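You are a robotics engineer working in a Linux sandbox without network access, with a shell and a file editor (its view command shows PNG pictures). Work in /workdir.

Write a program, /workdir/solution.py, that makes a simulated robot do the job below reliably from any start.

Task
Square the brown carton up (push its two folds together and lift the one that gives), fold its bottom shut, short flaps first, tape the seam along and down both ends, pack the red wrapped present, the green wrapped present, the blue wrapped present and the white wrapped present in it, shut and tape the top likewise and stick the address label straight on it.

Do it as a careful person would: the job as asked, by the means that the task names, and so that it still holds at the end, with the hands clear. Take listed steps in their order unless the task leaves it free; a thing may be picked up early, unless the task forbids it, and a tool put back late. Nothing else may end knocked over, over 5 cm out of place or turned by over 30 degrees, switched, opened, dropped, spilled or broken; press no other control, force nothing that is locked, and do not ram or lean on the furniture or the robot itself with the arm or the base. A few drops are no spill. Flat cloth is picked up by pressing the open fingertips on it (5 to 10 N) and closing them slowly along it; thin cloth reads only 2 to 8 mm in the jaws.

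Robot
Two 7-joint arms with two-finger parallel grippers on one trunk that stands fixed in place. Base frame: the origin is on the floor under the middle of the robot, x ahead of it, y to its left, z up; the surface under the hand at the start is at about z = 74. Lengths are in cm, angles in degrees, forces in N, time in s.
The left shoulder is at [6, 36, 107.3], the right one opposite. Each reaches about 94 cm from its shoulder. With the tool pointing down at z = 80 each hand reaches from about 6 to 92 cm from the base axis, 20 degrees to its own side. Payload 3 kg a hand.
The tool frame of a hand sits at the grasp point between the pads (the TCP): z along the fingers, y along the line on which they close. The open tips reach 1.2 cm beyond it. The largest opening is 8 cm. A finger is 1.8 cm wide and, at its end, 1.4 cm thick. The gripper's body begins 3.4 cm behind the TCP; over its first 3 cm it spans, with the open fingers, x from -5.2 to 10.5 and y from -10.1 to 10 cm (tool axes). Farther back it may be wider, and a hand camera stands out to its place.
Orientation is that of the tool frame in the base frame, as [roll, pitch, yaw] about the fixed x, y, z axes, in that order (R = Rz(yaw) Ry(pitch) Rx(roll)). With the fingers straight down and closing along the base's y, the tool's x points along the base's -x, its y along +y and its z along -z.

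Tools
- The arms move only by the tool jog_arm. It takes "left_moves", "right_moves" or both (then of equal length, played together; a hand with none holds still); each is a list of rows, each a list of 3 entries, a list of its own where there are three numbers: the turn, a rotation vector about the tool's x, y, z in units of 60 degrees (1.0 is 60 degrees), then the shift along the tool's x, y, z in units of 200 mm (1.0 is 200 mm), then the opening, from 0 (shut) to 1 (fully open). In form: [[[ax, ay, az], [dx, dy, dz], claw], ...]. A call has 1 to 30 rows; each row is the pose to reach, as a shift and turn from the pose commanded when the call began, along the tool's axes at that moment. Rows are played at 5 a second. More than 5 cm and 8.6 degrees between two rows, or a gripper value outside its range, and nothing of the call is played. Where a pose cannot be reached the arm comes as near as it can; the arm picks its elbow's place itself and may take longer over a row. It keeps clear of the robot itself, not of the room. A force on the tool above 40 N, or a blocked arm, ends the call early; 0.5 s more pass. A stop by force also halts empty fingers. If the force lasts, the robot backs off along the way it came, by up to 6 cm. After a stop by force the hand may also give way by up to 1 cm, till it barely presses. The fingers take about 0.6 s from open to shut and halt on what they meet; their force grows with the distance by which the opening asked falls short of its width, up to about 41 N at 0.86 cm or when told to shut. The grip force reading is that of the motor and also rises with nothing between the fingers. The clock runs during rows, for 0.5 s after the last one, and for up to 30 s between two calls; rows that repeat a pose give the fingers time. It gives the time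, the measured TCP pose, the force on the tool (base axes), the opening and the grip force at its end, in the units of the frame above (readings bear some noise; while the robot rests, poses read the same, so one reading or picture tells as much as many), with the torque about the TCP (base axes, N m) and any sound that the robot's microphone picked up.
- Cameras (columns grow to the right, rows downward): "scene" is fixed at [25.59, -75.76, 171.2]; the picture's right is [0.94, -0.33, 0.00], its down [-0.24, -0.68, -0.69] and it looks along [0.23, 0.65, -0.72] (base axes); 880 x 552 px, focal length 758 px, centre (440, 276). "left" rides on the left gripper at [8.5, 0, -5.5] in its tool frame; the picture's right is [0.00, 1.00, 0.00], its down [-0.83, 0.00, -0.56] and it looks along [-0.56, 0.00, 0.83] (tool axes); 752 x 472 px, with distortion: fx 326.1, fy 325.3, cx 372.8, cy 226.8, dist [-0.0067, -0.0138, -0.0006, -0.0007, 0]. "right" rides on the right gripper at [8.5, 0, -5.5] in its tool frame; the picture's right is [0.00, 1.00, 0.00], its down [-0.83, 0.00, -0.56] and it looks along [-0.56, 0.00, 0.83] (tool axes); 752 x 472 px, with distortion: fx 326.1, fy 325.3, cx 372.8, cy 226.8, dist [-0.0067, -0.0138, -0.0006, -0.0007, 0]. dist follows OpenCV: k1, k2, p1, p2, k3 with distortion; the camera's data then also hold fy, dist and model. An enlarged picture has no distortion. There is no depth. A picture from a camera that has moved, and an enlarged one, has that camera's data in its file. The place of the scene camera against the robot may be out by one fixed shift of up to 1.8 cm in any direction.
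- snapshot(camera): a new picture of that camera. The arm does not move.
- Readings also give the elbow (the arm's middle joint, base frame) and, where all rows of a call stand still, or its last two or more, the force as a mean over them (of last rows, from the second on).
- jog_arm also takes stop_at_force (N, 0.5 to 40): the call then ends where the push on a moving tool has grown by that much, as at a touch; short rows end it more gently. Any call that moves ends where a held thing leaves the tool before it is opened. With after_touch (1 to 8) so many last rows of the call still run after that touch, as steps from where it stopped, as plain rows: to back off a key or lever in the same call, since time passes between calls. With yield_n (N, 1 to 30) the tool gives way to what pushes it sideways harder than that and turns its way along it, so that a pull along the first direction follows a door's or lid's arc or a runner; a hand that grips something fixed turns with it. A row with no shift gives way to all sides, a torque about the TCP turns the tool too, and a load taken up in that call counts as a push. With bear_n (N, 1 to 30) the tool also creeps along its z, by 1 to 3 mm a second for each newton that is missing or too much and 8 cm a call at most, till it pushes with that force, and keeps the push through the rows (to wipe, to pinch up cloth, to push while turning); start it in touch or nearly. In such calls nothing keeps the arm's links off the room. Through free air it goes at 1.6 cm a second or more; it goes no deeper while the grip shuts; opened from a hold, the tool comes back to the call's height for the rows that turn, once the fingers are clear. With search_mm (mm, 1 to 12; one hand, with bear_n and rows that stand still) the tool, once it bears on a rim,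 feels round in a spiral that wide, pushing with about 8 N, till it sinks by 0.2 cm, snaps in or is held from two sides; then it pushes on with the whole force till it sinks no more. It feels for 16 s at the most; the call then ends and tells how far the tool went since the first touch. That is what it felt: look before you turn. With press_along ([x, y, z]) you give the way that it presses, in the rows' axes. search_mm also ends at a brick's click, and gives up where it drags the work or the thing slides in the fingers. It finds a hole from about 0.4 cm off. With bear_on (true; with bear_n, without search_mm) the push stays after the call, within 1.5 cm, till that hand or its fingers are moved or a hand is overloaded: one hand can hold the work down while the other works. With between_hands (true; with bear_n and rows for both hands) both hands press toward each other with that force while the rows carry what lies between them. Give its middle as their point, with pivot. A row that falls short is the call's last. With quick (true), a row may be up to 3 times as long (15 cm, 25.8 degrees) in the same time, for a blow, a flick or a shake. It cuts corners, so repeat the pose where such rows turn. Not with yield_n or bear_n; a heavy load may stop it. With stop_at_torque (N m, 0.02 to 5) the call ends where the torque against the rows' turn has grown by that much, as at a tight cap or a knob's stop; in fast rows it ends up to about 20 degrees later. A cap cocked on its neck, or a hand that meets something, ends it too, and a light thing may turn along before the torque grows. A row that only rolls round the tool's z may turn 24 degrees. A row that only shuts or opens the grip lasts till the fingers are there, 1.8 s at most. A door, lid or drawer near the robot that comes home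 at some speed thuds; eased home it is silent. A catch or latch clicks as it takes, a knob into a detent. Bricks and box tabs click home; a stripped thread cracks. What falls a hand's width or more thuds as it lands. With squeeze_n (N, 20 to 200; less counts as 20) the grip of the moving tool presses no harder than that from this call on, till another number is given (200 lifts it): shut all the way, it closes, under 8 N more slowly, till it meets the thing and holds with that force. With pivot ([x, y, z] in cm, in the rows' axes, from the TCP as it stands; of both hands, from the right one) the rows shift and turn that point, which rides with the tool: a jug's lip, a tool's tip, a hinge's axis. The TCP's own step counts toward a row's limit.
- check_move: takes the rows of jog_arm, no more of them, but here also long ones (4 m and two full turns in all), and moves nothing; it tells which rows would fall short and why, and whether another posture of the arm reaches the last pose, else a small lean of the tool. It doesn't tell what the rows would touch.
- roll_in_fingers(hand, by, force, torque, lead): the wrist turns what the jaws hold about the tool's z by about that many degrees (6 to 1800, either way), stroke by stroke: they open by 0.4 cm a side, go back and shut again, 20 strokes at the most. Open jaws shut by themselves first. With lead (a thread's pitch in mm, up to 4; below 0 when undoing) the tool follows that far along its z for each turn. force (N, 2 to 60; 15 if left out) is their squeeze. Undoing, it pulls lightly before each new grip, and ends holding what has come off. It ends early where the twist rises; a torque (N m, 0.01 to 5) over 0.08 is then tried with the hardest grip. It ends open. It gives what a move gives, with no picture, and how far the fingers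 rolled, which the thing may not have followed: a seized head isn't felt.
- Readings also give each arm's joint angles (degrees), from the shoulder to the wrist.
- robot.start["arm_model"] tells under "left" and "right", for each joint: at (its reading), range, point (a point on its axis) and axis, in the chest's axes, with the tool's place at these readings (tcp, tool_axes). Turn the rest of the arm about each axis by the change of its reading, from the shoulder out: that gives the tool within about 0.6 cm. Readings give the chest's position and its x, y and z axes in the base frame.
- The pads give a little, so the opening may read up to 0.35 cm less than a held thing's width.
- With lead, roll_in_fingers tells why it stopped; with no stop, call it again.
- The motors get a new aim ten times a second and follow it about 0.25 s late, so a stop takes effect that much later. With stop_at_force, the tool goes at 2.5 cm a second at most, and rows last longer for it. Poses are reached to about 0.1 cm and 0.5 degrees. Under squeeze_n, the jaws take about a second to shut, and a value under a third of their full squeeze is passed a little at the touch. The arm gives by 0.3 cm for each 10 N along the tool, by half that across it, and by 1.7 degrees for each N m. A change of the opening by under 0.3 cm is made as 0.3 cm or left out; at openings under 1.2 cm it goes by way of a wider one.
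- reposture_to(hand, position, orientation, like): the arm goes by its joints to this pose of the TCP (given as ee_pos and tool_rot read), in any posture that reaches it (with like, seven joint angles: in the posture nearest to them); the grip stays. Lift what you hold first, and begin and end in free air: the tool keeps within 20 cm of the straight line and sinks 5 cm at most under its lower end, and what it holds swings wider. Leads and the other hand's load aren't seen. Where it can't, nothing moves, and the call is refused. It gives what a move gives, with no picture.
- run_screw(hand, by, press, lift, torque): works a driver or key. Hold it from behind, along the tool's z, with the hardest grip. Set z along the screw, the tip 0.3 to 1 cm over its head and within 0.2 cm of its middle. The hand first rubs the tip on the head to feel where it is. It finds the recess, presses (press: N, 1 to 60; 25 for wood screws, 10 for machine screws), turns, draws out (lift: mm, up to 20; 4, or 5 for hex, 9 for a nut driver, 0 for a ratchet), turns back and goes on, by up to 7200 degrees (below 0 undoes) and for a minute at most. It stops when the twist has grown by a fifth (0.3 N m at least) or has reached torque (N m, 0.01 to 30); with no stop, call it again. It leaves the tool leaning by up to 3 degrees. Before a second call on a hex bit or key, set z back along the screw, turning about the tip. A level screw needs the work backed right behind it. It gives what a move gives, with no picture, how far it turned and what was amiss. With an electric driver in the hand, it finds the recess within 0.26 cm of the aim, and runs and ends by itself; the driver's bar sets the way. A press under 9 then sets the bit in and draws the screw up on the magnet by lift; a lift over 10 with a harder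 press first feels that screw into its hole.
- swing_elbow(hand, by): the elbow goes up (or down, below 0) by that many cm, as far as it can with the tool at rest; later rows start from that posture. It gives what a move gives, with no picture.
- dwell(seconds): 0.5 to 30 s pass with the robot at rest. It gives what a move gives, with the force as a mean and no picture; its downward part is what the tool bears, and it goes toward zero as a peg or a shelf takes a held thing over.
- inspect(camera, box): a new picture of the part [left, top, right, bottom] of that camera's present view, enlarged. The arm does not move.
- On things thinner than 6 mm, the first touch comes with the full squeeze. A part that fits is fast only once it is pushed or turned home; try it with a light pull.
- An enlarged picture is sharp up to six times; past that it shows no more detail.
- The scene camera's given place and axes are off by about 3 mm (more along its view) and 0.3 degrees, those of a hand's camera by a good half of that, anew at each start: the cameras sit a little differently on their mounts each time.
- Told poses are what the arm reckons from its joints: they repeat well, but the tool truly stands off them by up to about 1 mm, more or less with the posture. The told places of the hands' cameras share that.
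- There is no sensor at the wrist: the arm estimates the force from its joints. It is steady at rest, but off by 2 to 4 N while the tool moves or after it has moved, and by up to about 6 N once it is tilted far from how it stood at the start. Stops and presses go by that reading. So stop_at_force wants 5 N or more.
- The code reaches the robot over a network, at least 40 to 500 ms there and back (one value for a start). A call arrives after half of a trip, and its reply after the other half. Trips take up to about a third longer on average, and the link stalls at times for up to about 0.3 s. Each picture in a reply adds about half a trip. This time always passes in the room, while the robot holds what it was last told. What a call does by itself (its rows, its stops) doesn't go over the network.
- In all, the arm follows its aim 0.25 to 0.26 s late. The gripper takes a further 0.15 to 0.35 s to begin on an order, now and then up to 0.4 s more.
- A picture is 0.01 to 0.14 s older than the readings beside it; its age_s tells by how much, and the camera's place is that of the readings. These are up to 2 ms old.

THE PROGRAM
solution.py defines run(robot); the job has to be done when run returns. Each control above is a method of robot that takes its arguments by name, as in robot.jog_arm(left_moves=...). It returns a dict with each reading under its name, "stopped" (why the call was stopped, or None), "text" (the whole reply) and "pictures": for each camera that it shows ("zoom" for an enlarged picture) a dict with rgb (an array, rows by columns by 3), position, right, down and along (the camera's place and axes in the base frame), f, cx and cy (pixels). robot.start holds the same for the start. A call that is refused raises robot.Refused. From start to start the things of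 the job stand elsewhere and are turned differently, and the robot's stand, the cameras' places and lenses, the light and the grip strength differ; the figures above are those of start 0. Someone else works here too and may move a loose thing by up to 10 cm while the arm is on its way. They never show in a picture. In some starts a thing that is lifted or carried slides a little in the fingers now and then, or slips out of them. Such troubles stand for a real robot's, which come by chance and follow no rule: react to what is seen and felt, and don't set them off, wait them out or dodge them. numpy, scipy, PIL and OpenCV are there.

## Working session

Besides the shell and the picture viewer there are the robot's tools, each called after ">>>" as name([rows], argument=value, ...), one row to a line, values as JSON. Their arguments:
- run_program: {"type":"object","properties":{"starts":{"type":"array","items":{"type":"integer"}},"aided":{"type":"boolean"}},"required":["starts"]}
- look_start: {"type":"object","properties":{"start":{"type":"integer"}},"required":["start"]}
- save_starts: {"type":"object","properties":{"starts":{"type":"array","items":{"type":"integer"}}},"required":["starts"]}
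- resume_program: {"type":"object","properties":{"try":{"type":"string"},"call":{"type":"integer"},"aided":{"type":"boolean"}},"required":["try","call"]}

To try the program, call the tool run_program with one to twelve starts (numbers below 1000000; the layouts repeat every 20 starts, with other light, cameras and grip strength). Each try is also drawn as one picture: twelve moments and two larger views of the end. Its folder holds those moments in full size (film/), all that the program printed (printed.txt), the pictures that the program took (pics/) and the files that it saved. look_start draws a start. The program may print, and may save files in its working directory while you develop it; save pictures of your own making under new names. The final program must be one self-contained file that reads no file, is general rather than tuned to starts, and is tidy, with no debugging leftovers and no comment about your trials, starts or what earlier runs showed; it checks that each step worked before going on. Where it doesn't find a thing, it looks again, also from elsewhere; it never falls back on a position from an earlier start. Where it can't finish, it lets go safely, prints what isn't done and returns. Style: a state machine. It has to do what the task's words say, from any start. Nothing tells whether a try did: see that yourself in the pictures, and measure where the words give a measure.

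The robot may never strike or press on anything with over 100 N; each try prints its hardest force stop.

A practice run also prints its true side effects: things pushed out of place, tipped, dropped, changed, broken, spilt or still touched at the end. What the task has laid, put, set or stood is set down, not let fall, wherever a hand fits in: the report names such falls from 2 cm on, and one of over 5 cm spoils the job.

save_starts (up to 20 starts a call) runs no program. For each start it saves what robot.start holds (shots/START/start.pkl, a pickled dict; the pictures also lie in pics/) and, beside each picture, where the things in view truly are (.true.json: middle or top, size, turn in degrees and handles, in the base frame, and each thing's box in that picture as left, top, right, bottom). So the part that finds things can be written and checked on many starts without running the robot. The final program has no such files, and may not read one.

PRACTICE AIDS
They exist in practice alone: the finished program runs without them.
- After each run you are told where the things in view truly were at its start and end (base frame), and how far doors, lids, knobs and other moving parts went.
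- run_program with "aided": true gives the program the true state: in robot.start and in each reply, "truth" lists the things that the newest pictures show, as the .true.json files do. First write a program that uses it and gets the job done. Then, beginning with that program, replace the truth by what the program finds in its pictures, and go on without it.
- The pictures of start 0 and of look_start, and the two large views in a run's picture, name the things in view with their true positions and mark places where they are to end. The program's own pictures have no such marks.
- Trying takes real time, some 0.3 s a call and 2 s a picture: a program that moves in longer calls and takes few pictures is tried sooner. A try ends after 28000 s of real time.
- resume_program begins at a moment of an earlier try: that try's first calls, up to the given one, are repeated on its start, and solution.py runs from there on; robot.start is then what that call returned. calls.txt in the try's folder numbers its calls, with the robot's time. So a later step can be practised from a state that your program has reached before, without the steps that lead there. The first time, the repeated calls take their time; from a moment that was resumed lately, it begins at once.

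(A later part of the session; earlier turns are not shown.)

View /workdir/runs/081_start311/film.png

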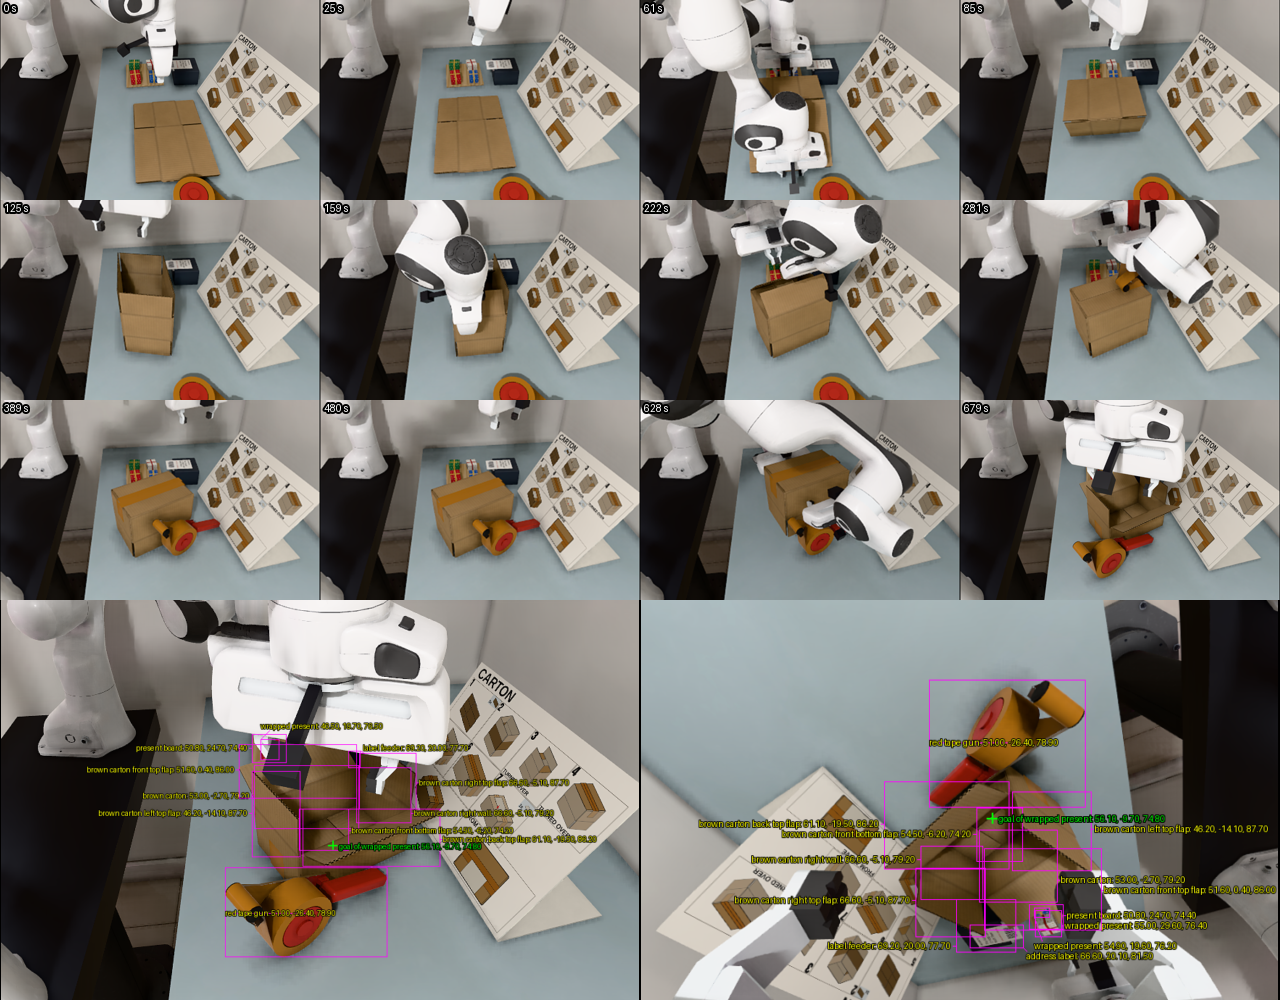

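```bash
cd /workdir; cat src/p8*.py
```

```text
# ---------------------------------------------------------------- the job

STEPS = ('square the carton', 'fold the bottom', 'tape the bottom', *(f'pack the {name} present' for name in PRESENTS),
         'fold the top', 'tape the top', 'stick the label on')
SURVEYS = (((50, 16, 126, 3), (44, -26, 126, 18)), ((40, 24, 128, 10), (56, -34, 128, 2)),
           ((54, 6, 122, 6), (38, -22, 128, 8)))

# The hand's body fits the carton only along its middle, so the presents go there in two stacks, the right one first.
# For each layer and stack: the hand's lean, its offset along the present and its place across the carton.
STOWAGE = (((15, 1.6, 0.3), (20, -1.0, 2.7)), ((0, 1.4, -2.0), (10, -1.0, 2.7)))
FLOOR = 0.5


def sweep(*stations, step=5):
    """Values in steps from the first station through the others, without the first."""
    return [value for first, last in zip(stations, stations[1:])
            for value in np.linspace(first, last, int(np.ceil(np.abs(np.subtract(last, first)).max() / step)) + 1)[1:]]


def expect(condition, complaint):
    if not condition:
        raise Trouble(complaint)


class Job:
    """Each state looks at what it needs, acts, checks the result and returns the next state."""

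    def __init__(self, robot):
        self.arms, self.scene, self.done = Arms(robot), Scene(), set()
        self.flat = self.carton = self.place = self.gun_grip = self.skew = None
        self.setbacks, self.bends, self.rips, self.regrips = Counter(), 0, 0, 0
        self.stacks, self.blocked, self.views, self.lifted, self.jams = ([], []), [], [], False, 0

    @property
    def end(self):
        """The end of the carton that is up."""
        return 'bottom' if self.carton.frame.p[2] > ON_FLAPS - 1 else 'top'

    def unpacked(self):
        return [name for name in PRESENTS if f'pack the {name} present' not in self.done]

    def next_state(self):
        """What the standing carton needs next, as it was last seen."""
        long, short = self.carton.long.values(), self.carton.short.values()
        if self.rips:
            return self.check_taped
        if f'tape the {self.end}' in self.done:
            return self.turn_over if self.end == 'bottom' else self.take_label
        if self.lifted and find_inside(self.views, self.unpacked()[0], self.carton.frame) is not None:
            return self.take_out
        if self.end == 'top' and self.unpacked():
            return self.pack if max(long) < -45 else self.open_long_flaps
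        if min(long) > 26:
            return self.hold_flaps_shut
        if min(short) > 45:
            return self.fold_long_flaps
        lowest, highest = (-14, -2) if self.end == 'top' or self.setbacks['fold_short_flaps'] else (-14, 6)
        return self.fold_short_flaps if lowest < min(long) and max(long) < highest else self.raise_long_flaps

    # ---- looking

    def clear_height(self):
        return (self.carton.frame.p[2] if self.carton else ON_FLAPS) + 12

    def clutter(self):
        return [frame @ solid for frame, solid in self.scene.small_things()]

    def overview(self, which=0):
        self.arms.travel(self.clear_height(), **{hand: aim_camera(vec(x, y, z), (x + ahead, y, TABLE), -X).jaws(8)
                                                 for hand, (x, y, z, ahead) in zip(HANDS, SURVEYS[which])})
        self.arms.unwind()
        return [self.arms.look(hand) for hand in HANDS]

    def views_across(self, centre, z, yaw=65):
        self.arms.travel(self.clear_height(), **{hand: overlook(sign, centre, z, yaw) for hand, sign in SIGN.items()})
        self.arms.unwind()
        return [self.arms.look(hand, self.clutter()) for hand in HANDS]

    def measure(self, *guesses):
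        """Look at the standing carton and keep whichever guess, once fitted, shows it best."""
        frame = guesses[0].frame
        for yaw, rise, match in ((65, 28, 0.6), (45, 34, 0.6), (55, 24, 0.53)):
            self.views = self.views_across(frame.p, min(frame.p[2] + rise, 121), yaw)
            carton = best_carton(self.views, guesses, match)
            if carton:
                self.carton = carton
                return
        raise Trouble('the carton is not seen as expected')

    def stand_by(self):
        """The right hand goes where it is out of the left one's way and has the carton in view."""
        self.arms.travel(self.clear_height(), right=overlook(-1, self.carton.frame.p - 16 * Y, TABLE + 38))

    def carton_stayed(self):
        """A glance from the right hand, since somebody may have moved the carton."""
        seen = best_carton([self.arms.look(RIGHT, self.clutter())], [self.carton])
        return bool(seen) and seen.frame.gap(self.carton.frame)[0] < 1.5

    def taken(self):
        """Where no present and no board can be."""
        scene = self.scene
        solids = [rectangle(0, scene.edge, -90, 90), rectangle(0, 120, scene.left_end, 90)]
        solids += gun_solids(scene.gun) + [scene.feeder @ FEEDER, scene.label @ LABEL]
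        solids += [scene.leaflet @ rectangle(-0.5, 30, -25, 25)] if scene.leaflet else []
        return solids + (self.carton.solids()[:1] if self.carton else [self.flat @ FLAT])

    # ---- states

    def survey(self):
        scene, views = self.scene, []
        for which in range(len(SURVEYS)):
            views += self.overview(which)
            scene.edge, scene.right_end, scene.left_end = find_table(views)
            self.arms.wall = scene.left_end
            scene.leaflet = find_leaflet(views, scene.edge)
            scene.gun = scene.gun_home = find_gun(views)
            scene.label = scene.feeder = find_label(views)
            self.flat = find_flat_carton(views)
            if self.flat and scene.gun and scene.label:
                scene.board = find_board(views, self.taken())
            if scene.board:
                scene.presents = {name: find_present(views[-2], name, scene.board, self.taken()) for name in PRESENTS}
                if all(scene.presents.values()) and scene.leaflet:
                    break
        expect(scene.board, 'the things of the job were not all found')
        return self.slide_carton

    def find_flat_again(self):
        for which in range(len(SURVEYS)):
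            flat = find_flat_carton(self.overview(which))
            if flat:
                self.flat = flat
                return
        raise Trouble('the flat carton was not found')

    def follow_flat(self, hands):
        """True if the flat carton still lies about where it was seen."""
        flat = follow_flat_carton([self.arms.look(hand, self.clutter()) for hand in hands], self.flat)
        if flat and self.flat.gap(flat)[0] < 2 and self.flat.gap(flat)[1] < 5:
            self.flat = flat
            return True
        self.find_flat_again()
        return False

    def slide_carton(self):
        """Slide the flat carton to where both hands fit beside its folds, the one that gives on the left."""
        arms, goal = self.arms, self.scene.place_for_squaring(self.flat)
        for _ in range(4):
            shift, turn = self.flat.gap(goal)
            if shift < 1.2 and turn < 4:
                break
            midway = self.flat.toward(goal, 0.5).yaw
            press = Pose([0, 0, 2.3], down(wrap(midway - 45, 180) + 45 - midway), 8)
            arms.travel(TABLE + 20, left=overlook(1, goal.p + 20 * Y, TABLE + 42), right=self.flat @ press.up(12))
            if not self.follow_flat(HANDS):
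                continue
            arms.move(right=self.flat @ press.up(1), step=2.5)
            arms.move(right=self.flat @ press.up(-0.6), step=0.3)
            arms.move(right=[frame @ press.up(-0.6) for frame in self.scene.way_to_slide(self.flat, goal)],
                      step=1, turn=3)
            self.find_flat_again()
        expect(self.flat.gap(goal)[0] < 3 and self.flat.gap(goal)[1] < 10, 'the flat carton did not slide')
        return self.square

    def square(self):
        """Push the folds together, lift the one that gives, and open the tube past square so that it stays open."""
        arms = self.arms
        arms.travel(TABLE + 20, **{hand: self.flat @ beside_fold(sign, 1, 16) for hand, sign in SIGN.items()})
        if not self.follow_flat(HANDS):
            return self.slide_carton if self.setback(self.slide_carton, 'the flat carton has moved') else None
        flat, preload = self.flat, 0.72 + 0.05 * self.setbacks['square']
        arms.move_both(flat, beside_fold, [(1, 4)], step=2.5)
        expect(not arms.move_both(flat, beside_fold, [(1, 1.4)], step=0.5, stop_at_force=10),
               'a hand met something beside the carton')
        arms.move_both(flat, beside_fold, [-preload], step=0.25)
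        arms.move(left=[flat @ fold_lifted(angle, preload) for angle in sweep(0, 35, step=1.5)])
        arms.move_both(flat, folds_opened, sweep((37.5, 0, 0), (60, 25, 10), (90, 40, 20), (115, 60, 32), step=3.5))
        try:
            arms.move_both(flat, folds_opened, sweep((115, 60, 32), (136, 78, 42), step=2), stop_at_force=15)
        finally:
            back = sweep((122, 66, 35), (110, 57, 30), (85, 40, 22), (66, 30, 20), step=3.5)
            arms.move_both(flat, folds_opened, back)
        arms.move(left=arms.aim[LEFT].moved(flat.R @ vec(-8, 0, 4)),
                  right=arms.aim[RIGHT].moved(flat.R @ vec(3, 0, 10)), step=0.8)
        return self.stand_up

    def stand_up(self):
        """Pinch the upper bottom flap and set the tube on its top flaps, its long walls across the robot."""
        arms = self.arms
        tube = find_lying_carton(self.views_across(self.flat.p, TABLE + 40), self.flat)
        if tube is None:
            self.find_flat_again()
            return self.slide_carton if self.setback(self.square, 'the carton did not open') else None
        x, y, yaw, corner = tube
        crease = level(x, y, yaw) @ level(2 * HALF_WIDTH * cos(corner), -5.05, 90, SKIN + 2 * HALF_WIDTH * sin(corner))
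        self.place = self.scene.place_for_taping(ON_FLAPS, self.flat.p)
        arms.travel(TABLE + 28, left=crease @ at_lying_flap(12, 12, 40), right=overlook(-1, self.place.p - 22 * Y, 112))
        arms.move(left=crease @ [at_lying_flap(11.5, 0.5), at_lying_flap(5.3, 0)], step=2)
        arms.move(left=[crease @ at_lying_flap(5.3, rise, 62, opening)
                        for rise, opening in ((0.3, 3), (0.8, 1.5)) + ((1.5, 0),) * 4])
        expect(arms.pose[LEFT].opening > 0.15, 'the flap was missed')
        on_flap = Pose([-HALF_WIDTH * cos(corner), -HALF_WIDTH * sin(corner), 5.65], down(180), 0)
        pinch = within_reach(LEFT, level(*self.place.p[:2], 90, ON_FLAPS) @ on_flap.up(8)).up(-8)
        with arms.carrying():
            arms.move(left=[crease @ at_lying_flap(5.3, 9, 62, 0), crease @ at_lying_flap(1, 16, 40, 0), pinch.up(8)],
                      step=2, turn=5)
            arms.move(left=pinch.up(2.5), step=1.5)
        arms.move(left=pinch.up(-1.2), step=0.4, stop_at_force=6)
        arms.grip(LEFT, 4)
        self.measure(Carton(pinch @ on_flap.inv(), 85 - corner))
        self.done.add('square the carton')
        return self.next_state()

    def turn_carton(self, goal):
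        """Pinch the right long flap and carry the open carton to the goal frame."""
        arms = self.arms
        for _ in range(3):
            carton = self.carton
            shift, turn = carton.frame.gap(goal)
            if shift < 2 and turn < 6:
                return
            pinch = pinch_right_flap(carton.long[-1])
            arms.travel(self.clear_height() + 2, left=overlook(1, goal.p + 14 * Y, self.clear_height() + 10),
                        right=carton.frame @ pinch.up(4))
            missed = arms.move(right=carton.frame @ pinch, step=0.5, stop_at_force=10) or arms.grip(RIGHT, 0) < 0.15
            if not missed:
                pinch = pinch.jaws(0)
                arms.move(right=[carton.frame.toward(goal, share) @ pinch.up(0.6) for share in np.linspace(0, 1, 17)]
                          + [goal @ pinch], step=1.5)
                carton = carton.placed(goal)
            arms.grip(RIGHT, 4)
            self.measure(carton)
        raise Trouble('the carton did not turn')

    def fold_short_flaps(self):
        """Both at once and past level, so that they stay well bent."""
        arms = self.arms
        if self.end == 'top':
            self.place = self.scene.place_for_taping(ON_BOTTOM, self.carton.frame.p)
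        self.turn_carton(level(*self.place.p[:2], 90, self.place.p[2]))
        frame = self.carton.frame
        y = np.clip(4.1 - FLAP * sin(self.carton.long[1]), 3.7, 5.7)  # the long flap passes between fingers and camera
        arms.travel(self.clear_height(), **{hand: frame @ at_short(sign, y, -4, 12) for hand, sign in SIGN.items()})
        arms.move_both(frame, at_short, [(y, -3.5, 4)], step=2)
        arms.move_both(frame, push_short, [(y, angle) for angle in (0, *sweep(0, 128))], step=0.6, stop_at_force=20)
        reached = (frame.inv() @ arms.aim[LEFT]).p
        angle = np.clip(bearing([reached[2], 11 - reached[0]]), 0, 90)
        arms.move_both(frame, push_short, [(y, share * angle) for share in (1, 0.7, 0.45)], step=1)
        arms.move_both(frame, at_short, [(y, 0, 12)])
        self.measure(Carton(frame, 2, self.carton.long.values(), (60, 60)))
        expect(min(self.carton.short.values()) > 45, 'the short flaps did not fold')
        return self.next_state()

    def fold_long_flaps(self):
        """Upright short flaps would wedge the long ones, so they are held down until the right one covers them."""
        arms = self.arms
        if self.carton.long[-1] < 15:
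            self.turn_carton(self.place)
        frame, (left, right), x = self.carton.frame, self.carton.long.values(), self.carton.between_short_flaps(4.4)

        def edge(side, first, last):
            return [frame @ on_long_edge(side, angle) for angle in sweep(first, last, step=4)]
        first = press_short_flaps(x, 11, 0) if right < 35 else on_long_edge(1, left, 4)
        arms.travel(self.clear_height(), left=frame @ first, right=frame @ on_long_edge(-1, right, 4, 33))
        if right < 35:
            arms.move(left=frame @ press_short_flaps(x, 6, 0), step=2.5)
            arms.move(left=frame @ [press_short_flaps(x, 0, 0), press_short_flaps(x, -1, 8)], step=0.8)
        arms.move(right=frame @ on_long_edge(-1, right, 0.6), step=1.5)
        arms.move(right=frame @ on_long_edge(-1, right), step=0.3)
        if right < 35:
            arms.move(right=edge(-1, right, 40))
            arms.move(left=frame @ press_short_flaps(x, 11, 8), step=2)
            arms.grip(LEFT, 0)
        left -= 3
        arms.move(left=frame @ [on_long_edge(1, left, 4), on_long_edge(1, left, 0.6)], step=1.5)
        arms.move(left=frame @ on_long_edge(1, left), step=0.3)
        arms.move(right=edge(-1, max(right, 40), 66))
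        expect(not arms.move(left=edge(1, left, 66), stop_at_force=18), 'the left long flap did not follow')
        arms.move_both(frame, on_long_edge, sweep(66, 90, step=4))
< truncated lines 283-581 >
...as from where it was believed."""
        presents, before = self.scene.presents, self.scene.presents[wanted]
        presents[wanted] = None
        for name in self.unpacked():
            found = (find_present(view, name, self.scene.board, self.taken()) for view in views)
            presents[name] = next(filter(None, found), presents[name])
        return before.frame.gap(presents[wanted].frame)[0] if before and presents[wanted] else np.inf

    def reach_for(self, name):
        """Come down over the present until it is seen right between the fingers; False if the carton is in the way."""
        arms, scene, rise = self.arms, self.scene, 13
        searches = iter(range(-1, len(SURVEYS)))
        for _ in range(10):
            if scene.presents[name]:
                grasp = self.grasp_for(name).jaws(8)
                hemmed_in = room_beside(self.carton, grasp) < 0.3
                rise = 18 if hemmed_in else rise
                if rise < 13:
                    arms.travel(TABLE + 16, left=grasp.up(13))
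                else:
                    arms.travel(TABLE + 25, left=aloft(grasp))
                arms.move(left=grasp.up(rise), step=2.5)
                error = self.see_presents([arms.look(LEFT)], name)
                if rise != 13 and error < 1:
                    return not hemmed_in
                rise = 4 if error < 3 else 13
            elif (which := next(searches, 0)) < 0:
                arms.travel(TABLE + 25, left=aloft(overlook(1, scene.board.p, TABLE)))
                self.see_presents([arms.look(LEFT)], name)
            else:
                self.see_presents(self.overview(which), name)
                self.stand_by()
        raise Trouble(f'the {name} present was not found')

    def fetch_present(self, name):
        """It lies too close to the carton for an upright hand, so a leaning one takes it to the board."""
        frame, size = self.scene.presents[name]
        way = self.clearest(name, [
            [frame @ level(0, 0, turn + skew, 0) @ tool(size[2] * Z, leaning(0, lean), 8, (back - 0.6) * Z)
             for back in (0, 3, 6, 14)]
            for turn in range(0, 360, 90) if abs(rot(Z, turn) @ size)[1] < 6
            for skew in (0, -20, 20) for lean in (0, -15, -30, 15, 30, 45)])
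        self.arms.travel(TABLE + 25, left=way[-1])
        self.arms.move(left=way[0], step=0.5, stop_at_force=10)
        self.put_on_board(name, frame, size, way[-1].p - way[0].p + Z)

    def put_on_board(self, name, frame, size, way_out):
        """Grip the present that stands on this frame, take it out that way and set it down where the board has room."""
        arms, scene = self.arms, self.scene
        expect(arms.grip(LEFT, 0, squeeze_n=20) > 2.4, f'the {name} present was missed')
        held, opening = arms.aim[LEFT], min(arms.pose[LEFT].opening + 1.6, 8)
        scene.presents[name], grip = None, frame.inv() @ held
        place = scene.place_on_board(frame.yaw, grip.jaws(opening), size, self.carton)
        with arms.carrying():
            arms.move(left=[held.up(0.5), held.moved(way_out)], step=0.5, stop_at_force=20)
            arms.travel(TABLE + 25, left=place @ grip.up(5))
        arms.move(left=place @ grip.up(-2), step=0.4, stop_at_force=7)
        arms.grip(LEFT, opening)
        scene.presents[name], self.lifted = Present(place, size), False

    def topple(self, name):
        """A present that has come to stand on its end is too tall for the carton."""
        frame, size = self.scene.presents[name]
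        turns = (0, 180) if size[0] < size[1] else (90, 270)
        pushes = [[frame @ level(0, 0, turn, 0) @ Pose([x, 0, size[2] + 0.2], down(yaw), 0)
                   for x in (-min(size) / 2 - 1.6, 2)] for turn in turns for yaw in (0, 180)]
        start, end = self.clearest(name, pushes)
        self.arms.travel(TABLE + 20, left=start.up(2))
        self.arms.move(left=[start, end, end.up(3)], step=0.6, stop_at_force=10)

    def push_stack_aside(self):
        """Push the right stack's upper present over to the wall, to make room for the left stack."""
        floor, top = self.carton.frame.at_height(TABLE), FLOOR + sum(self.stacks[0])
        way = [floor @ Pose([0, y, top + z], leaning(-90, lean), 2)
               for y, z, lean in ((3.8, 2.2, 24), (3.8, 0.3, 24), (0.8, 0.3, 16), (1.5, 1.1, 17))]
        self.arms.move(left=[self.arms.aim[LEFT].at_height(way[0].p[2]), *way], step=0.7, stop_at_force=15)
        self.arms.move(left=self.arms.aim[LEFT].at_height(TABLE + 25), step=2.5)

    def count_packed(self, name):
        self.scene.presents[name], self.lifted, self.jams = None, False, 0
        self.done.add(f'pack the {name} present')

    def pack(self):
        arms, name, stack = self.arms, self.unpacked()[0], self.next_stack()
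        self.stand_by()
        if self.jams and stack:
            arms.travel(TABLE + 25, left=self.stowed(1, 0).at_height(TABLE + 16).jaws(2))
            self.push_stack_aside()
        if not self.reach_for(name):
            self.fetch_present(name)
            raise Trouble(f'the {name} present lay too close to the carton')
        (frame, size), grasp = self.scene.presents[name], self.grasp_for(name)
        if size[2] > 5.2:
            self.topple(name)
            raise Trouble(f'the {name} present stood on its end')
        width, stowed = abs(grasp.R[:, 1] @ frame.R) @ size, self.stowed(stack, size[2])
        arms.move(left=grasp.up(3), step=2.5)
        if arms.move(left=grasp, step=0.5, stop_at_force=10):
            self.blocked.append(grasp)
            raise Trouble(f'the hand met something on its way to the {name} present')
        expect(abs(arms.grip(LEFT, 0, squeeze_n=20) - width) < 0.5, f'the {name} present was missed')
        self.lifted = True
        with arms.carrying():
            arms.move(left=grasp.jaws(0).up(3), step=1.5)
            arms.move(left=[grasp.jaws(0).up(11), aloft(grasp.jaws(0)), stowed.at_height(TABLE + 25)])
            expect(self.carton_stayed(), 'the carton has moved')
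            arms.move(left=stowed.at_height(TABLE + 16), step=2.5)
            arms.move(left=stowed, step=0.5, stop_at_force=12)
            if arms.aim[LEFT].p[2] > (ON_BOTTOM - 1.2 if self.jams else stowed.p[2] + 1.5):
                self.jams += 1
                raise Trouble(f'the {name} present does not go in')
        expect(abs(arms.pose[LEFT].opening - width) < 0.5, f'the {name} present slipped out')
        arms.grip(LEFT, min(width + 1.2, 8))
        self.stacks[stack].append(size[2])
        self.count_packed(name)
        if not stack and len(self.stacks[0]) == 1:
            self.push_stack_aside()
        self.measure(self.carton)
        return self.next_state()

    def take_out(self):
        """A present that fell into the carton goes back to the board; where the hand cannot get at it, it stays."""
        name, frame = self.unpacked()[0], self.carton.frame
        x, y, _ = find_inside(self.views, name, frame) + 0.6 * X
        stack, size = int(y > 0), vec(*PRESENTS[name])
        if abs(x) > 4 or self.setbacks['take_out'] % 3 == 2:
            self.stacks[stack].extend([size[2]] * int(abs(x) < 4))
            self.count_packed(name)
            return self.next_state()
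        grasp = self.stowed(stack, size[2]).moved(np.clip(x, -0.8, 0.8) * frame.R[:, 0]).jaws(8)
        self.stand_by()
        self.arms.travel(TABLE + 25, left=grasp.at_height(TABLE + 16))
        self.arms.move(left=grasp, step=0.5, stop_at_force=10)
        under_hand = level(*grasp.p[:2], facing(grasp), grasp.p[2] + 0.6 - size[2])
        self.put_on_board(name, under_hand, size, (TABLE + 16 - self.arms.aim[LEFT].p[2]) * Z)
        return self.look_again

    def raise_long_flaps(self):
        """Bring the long flaps back to just outside upright, where the short ones pass between them."""
        arms, frame, angles = self.arms, self.carton.frame, self.carton.long
        self.bends += 1
        expect(self.bends % 5, 'the long flaps do not stay upright')
        inward = [hand for hand, sign in SIGN.items() if angles[sign] > -14]
        if len(inward) < 2:
            first = min(angles.values()) - 10
            outside = against_flap(first - 5, 8.5, 30, 0.9, 1)
            arms.travel(self.clear_height(), **{hand: frame @ at_long(sign, outside[0] - 1, 14, 15)
                                                for hand, sign in SIGN.items()})
            arms.move_both(frame, at_long, [(*outside, 30)], step=2.5)
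            arms.move_both(frame, push_long_in, [first, *sweep(first, 14 + 4 * self.bends, step=7)])
            arms.move_both(frame, at_long, [(-7, 7, 35)], step=1.5)
        else:
            arms.travel(self.clear_height(), **{hand: frame @ at_long(sign, 2.7, 12, 22)
                                                for hand, sign in SIGN.items()})
            arms.move_both(frame, at_long, [(2.7, 6.2, 22)], step=2)
            arms.move_both(frame, push_long_out, [-12], step=0.5)
            arms.move_both(frame, at_long, [(2, 6.2, 18)])
        self.measure(Carton(frame, self.carton.shear, (-5, -5), self.carton.short.values()))
        return self.next_state()

    def take_label(self):
        arms, scene = self.arms, self.scene
        self.stand_by()
        for rise in (17, 17, 30, 17):
            arms.travel(self.clear_height(), left=scene.label @ Pose([-4, 0, rise], down(-60), 8))
            label = find_label([arms.look(LEFT)])
            settled = label is not None and rise < 20 and label.gap(scene.label)[0] < 2
            scene.label = scene.feeder = label or scene.label
            if settled:
                break
        if not settled and self.skew is not None:
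            return self.press_label
        expect(settled, 'the label was not found')
        expect(self.carton_stayed(), 'the carton has moved')
        self.skew = np.clip((22 + left_wrist_bend(label @ under_label(0, 0, 0, 0))) / 1.75, 0, 22)

        def under(*stations):
            return [label @ under_label(self.skew, *station) for station in stations]
        beside = label @ level(-3, -14, 15, 0) @ under_label(self.skew, 0, 14, 3.5)  # keeps the wrist bent
        arms.move(left=[Pose(beside.p, down(-60), 3.5), beside, *under((-1.5, 6, 3.5))])
        arms.move(left=under((-1, -1.4, 3.5), (1, -1.1, 3.5), (1.3, 0.3, 3.5), (1.9, 1.6, 3.5)), step=0.6)
        with suppress(Trouble):  # the label jolts the fingers as they close on it
            arms.move(left=under(*((1.9, 1.6, opening) for opening in sweep(3.5, 0, step=0.5))), squeeze_n=200)
        arms.grip(LEFT, 0)
        arms.move(left=under((2.2, 3, 0), (2.8, 6, 0), (3, 13, 0)), step=0.6)
        return self.lay_label

    def lay_label(self):
        """Stand the label on its far end on the left flap, tip it down flat and draw the finger off its glue."""
        arms, frame, skew = self.arms, self.carton.frame, self.skew
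        arms.travel(TABLE, left=frame @ tip_label(skew, 57).up(8))
        arms.move(left=frame @ tip_label(skew, 57).up(1), step=1.5)
        arms.move(left=[frame @ tip_label(skew, angle) for angle in (57, *sweep(57, 0))], step=0.6)
        arms.grip(LEFT, 1.2)
        arms.move(left=[arms.aim[LEFT].moved(frame.R @ vec(-back, 0, -1)) for back in (1.3, 4.5)], step=0.3)
        arms.move(left=arms.aim[LEFT].moved(frame.R @ vec(-3, 0, 5)), step=1)
        return self.press_label

    def see_label(self, guess=None):
        frame = self.carton.frame
        self.arms.travel(self.clear_height(), left=frame @ Pose([-0.5, 0.6, LID + 14], down(-90), 8))
        return find_label_on_lid(self.arms.look(LEFT), guess or frame @ level(-0.5, 3.6, 0, LID))

    def press_label(self):
        arms, label = self.arms, self.see_label()
        if not label:
            self.measure(self.carton)  # the glue on the finger may have drawn the carton along
            label = self.see_label()
        if not label:
            return self.regrip_label
        for x in (4, 0, -4):
            press = label @ tool([x, 0, 0], down(0), 3)
            arms.move(left=press.up(2), step=2.5)
            arms.move(left=press.up(-0.8), step=0.3, stop_at_force=10)
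            arms.move(left=press.up(2), step=1)
        label = self.see_label(label)
        expect(label and abs(wrap(label.yaw - self.carton.frame.yaw, 180)) < 8, 'the label does not lie straight')
        self.done.add('stick the label on')
        return self.park

    def regrip_label(self):
        """A label that is not on the carton may cling to a finger: let it hang straight and shut the jaws on it."""
        self.regrips += 1
        expect(self.regrips % 3, 'the label is not on the carton')
        above = self.carton.frame @ tool([0, 3.6, LID + 18], leaning(-90, self.skew), 1.2)
        self.arms.travel(self.clear_height(), left=above)
        self.arms.call('dwell', seconds=3)
        self.arms.grip(LEFT, 0)
        return self.lay_label

    def park(self):
        self.arms.travel(self.clear_height(), **{hand: Pose([42, 12 + 16 * sign, 116], down(0), 8)
                                                 for hand, sign in SIGN.items()})

    # ---- setbacks

    def setback(self, state, reason):
        """Note it; True while the state is worth another try."""
        print(f'{state.__name__}: {reason}')
        self.setbacks[state.__name__] += 1
        tries = 9 if state in (self.square, self.pack, self.tape, self.fetch_gun) else 4
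        return self.setbacks[state.__name__] < tries

    def let_go(self):
        """Each hand rises and leaves the other one's side; the left one may have to wait for the right one."""
        arms = self.arms
        for hand in (LEFT, RIGHT, LEFT):
            try:
                arms.withdraw(hand, self.clear_height())
                if SIGN[hand] * arms.aim[hand].p[1] < -10:
                    arms.move(**{hand: arms.aim[hand].moved(-arms.aim[hand].p[1] * Y)}, step=2.5)
            except Trouble as trouble:
                print(f'letting go: {trouble}')

    def look_again(self):
        if not self.scene.board:
            return self.survey
        if not self.carton:
            return self.stand_up
        if not self.scene.gun and self.setbacks['fetch_gun'] < 8:
            return self.fetch_gun
        guesses = [self.carton]
        if self.end == 'bottom' and 'tape the bottom' in self.done:
            guesses.insert(0, Carton(self.carton.frame.at_height(ON_BOTTOM)))
        self.measure(*guesses)
        return self.next_state()

    def run(self, state):
        while state:
            try:
                state = state()
            except Trouble as trouble:
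                state = self.look_again if self.setback(state, trouble) else None
                self.let_go()
        self.let_go()
        left_over = [step for step in STEPS if step not in self.done]
        print('Not done: ' + ', '.join(left_over) if left_over else 'All done.')


def run(robot):
    job = Job(robot)
    job.run(job.survey)
```

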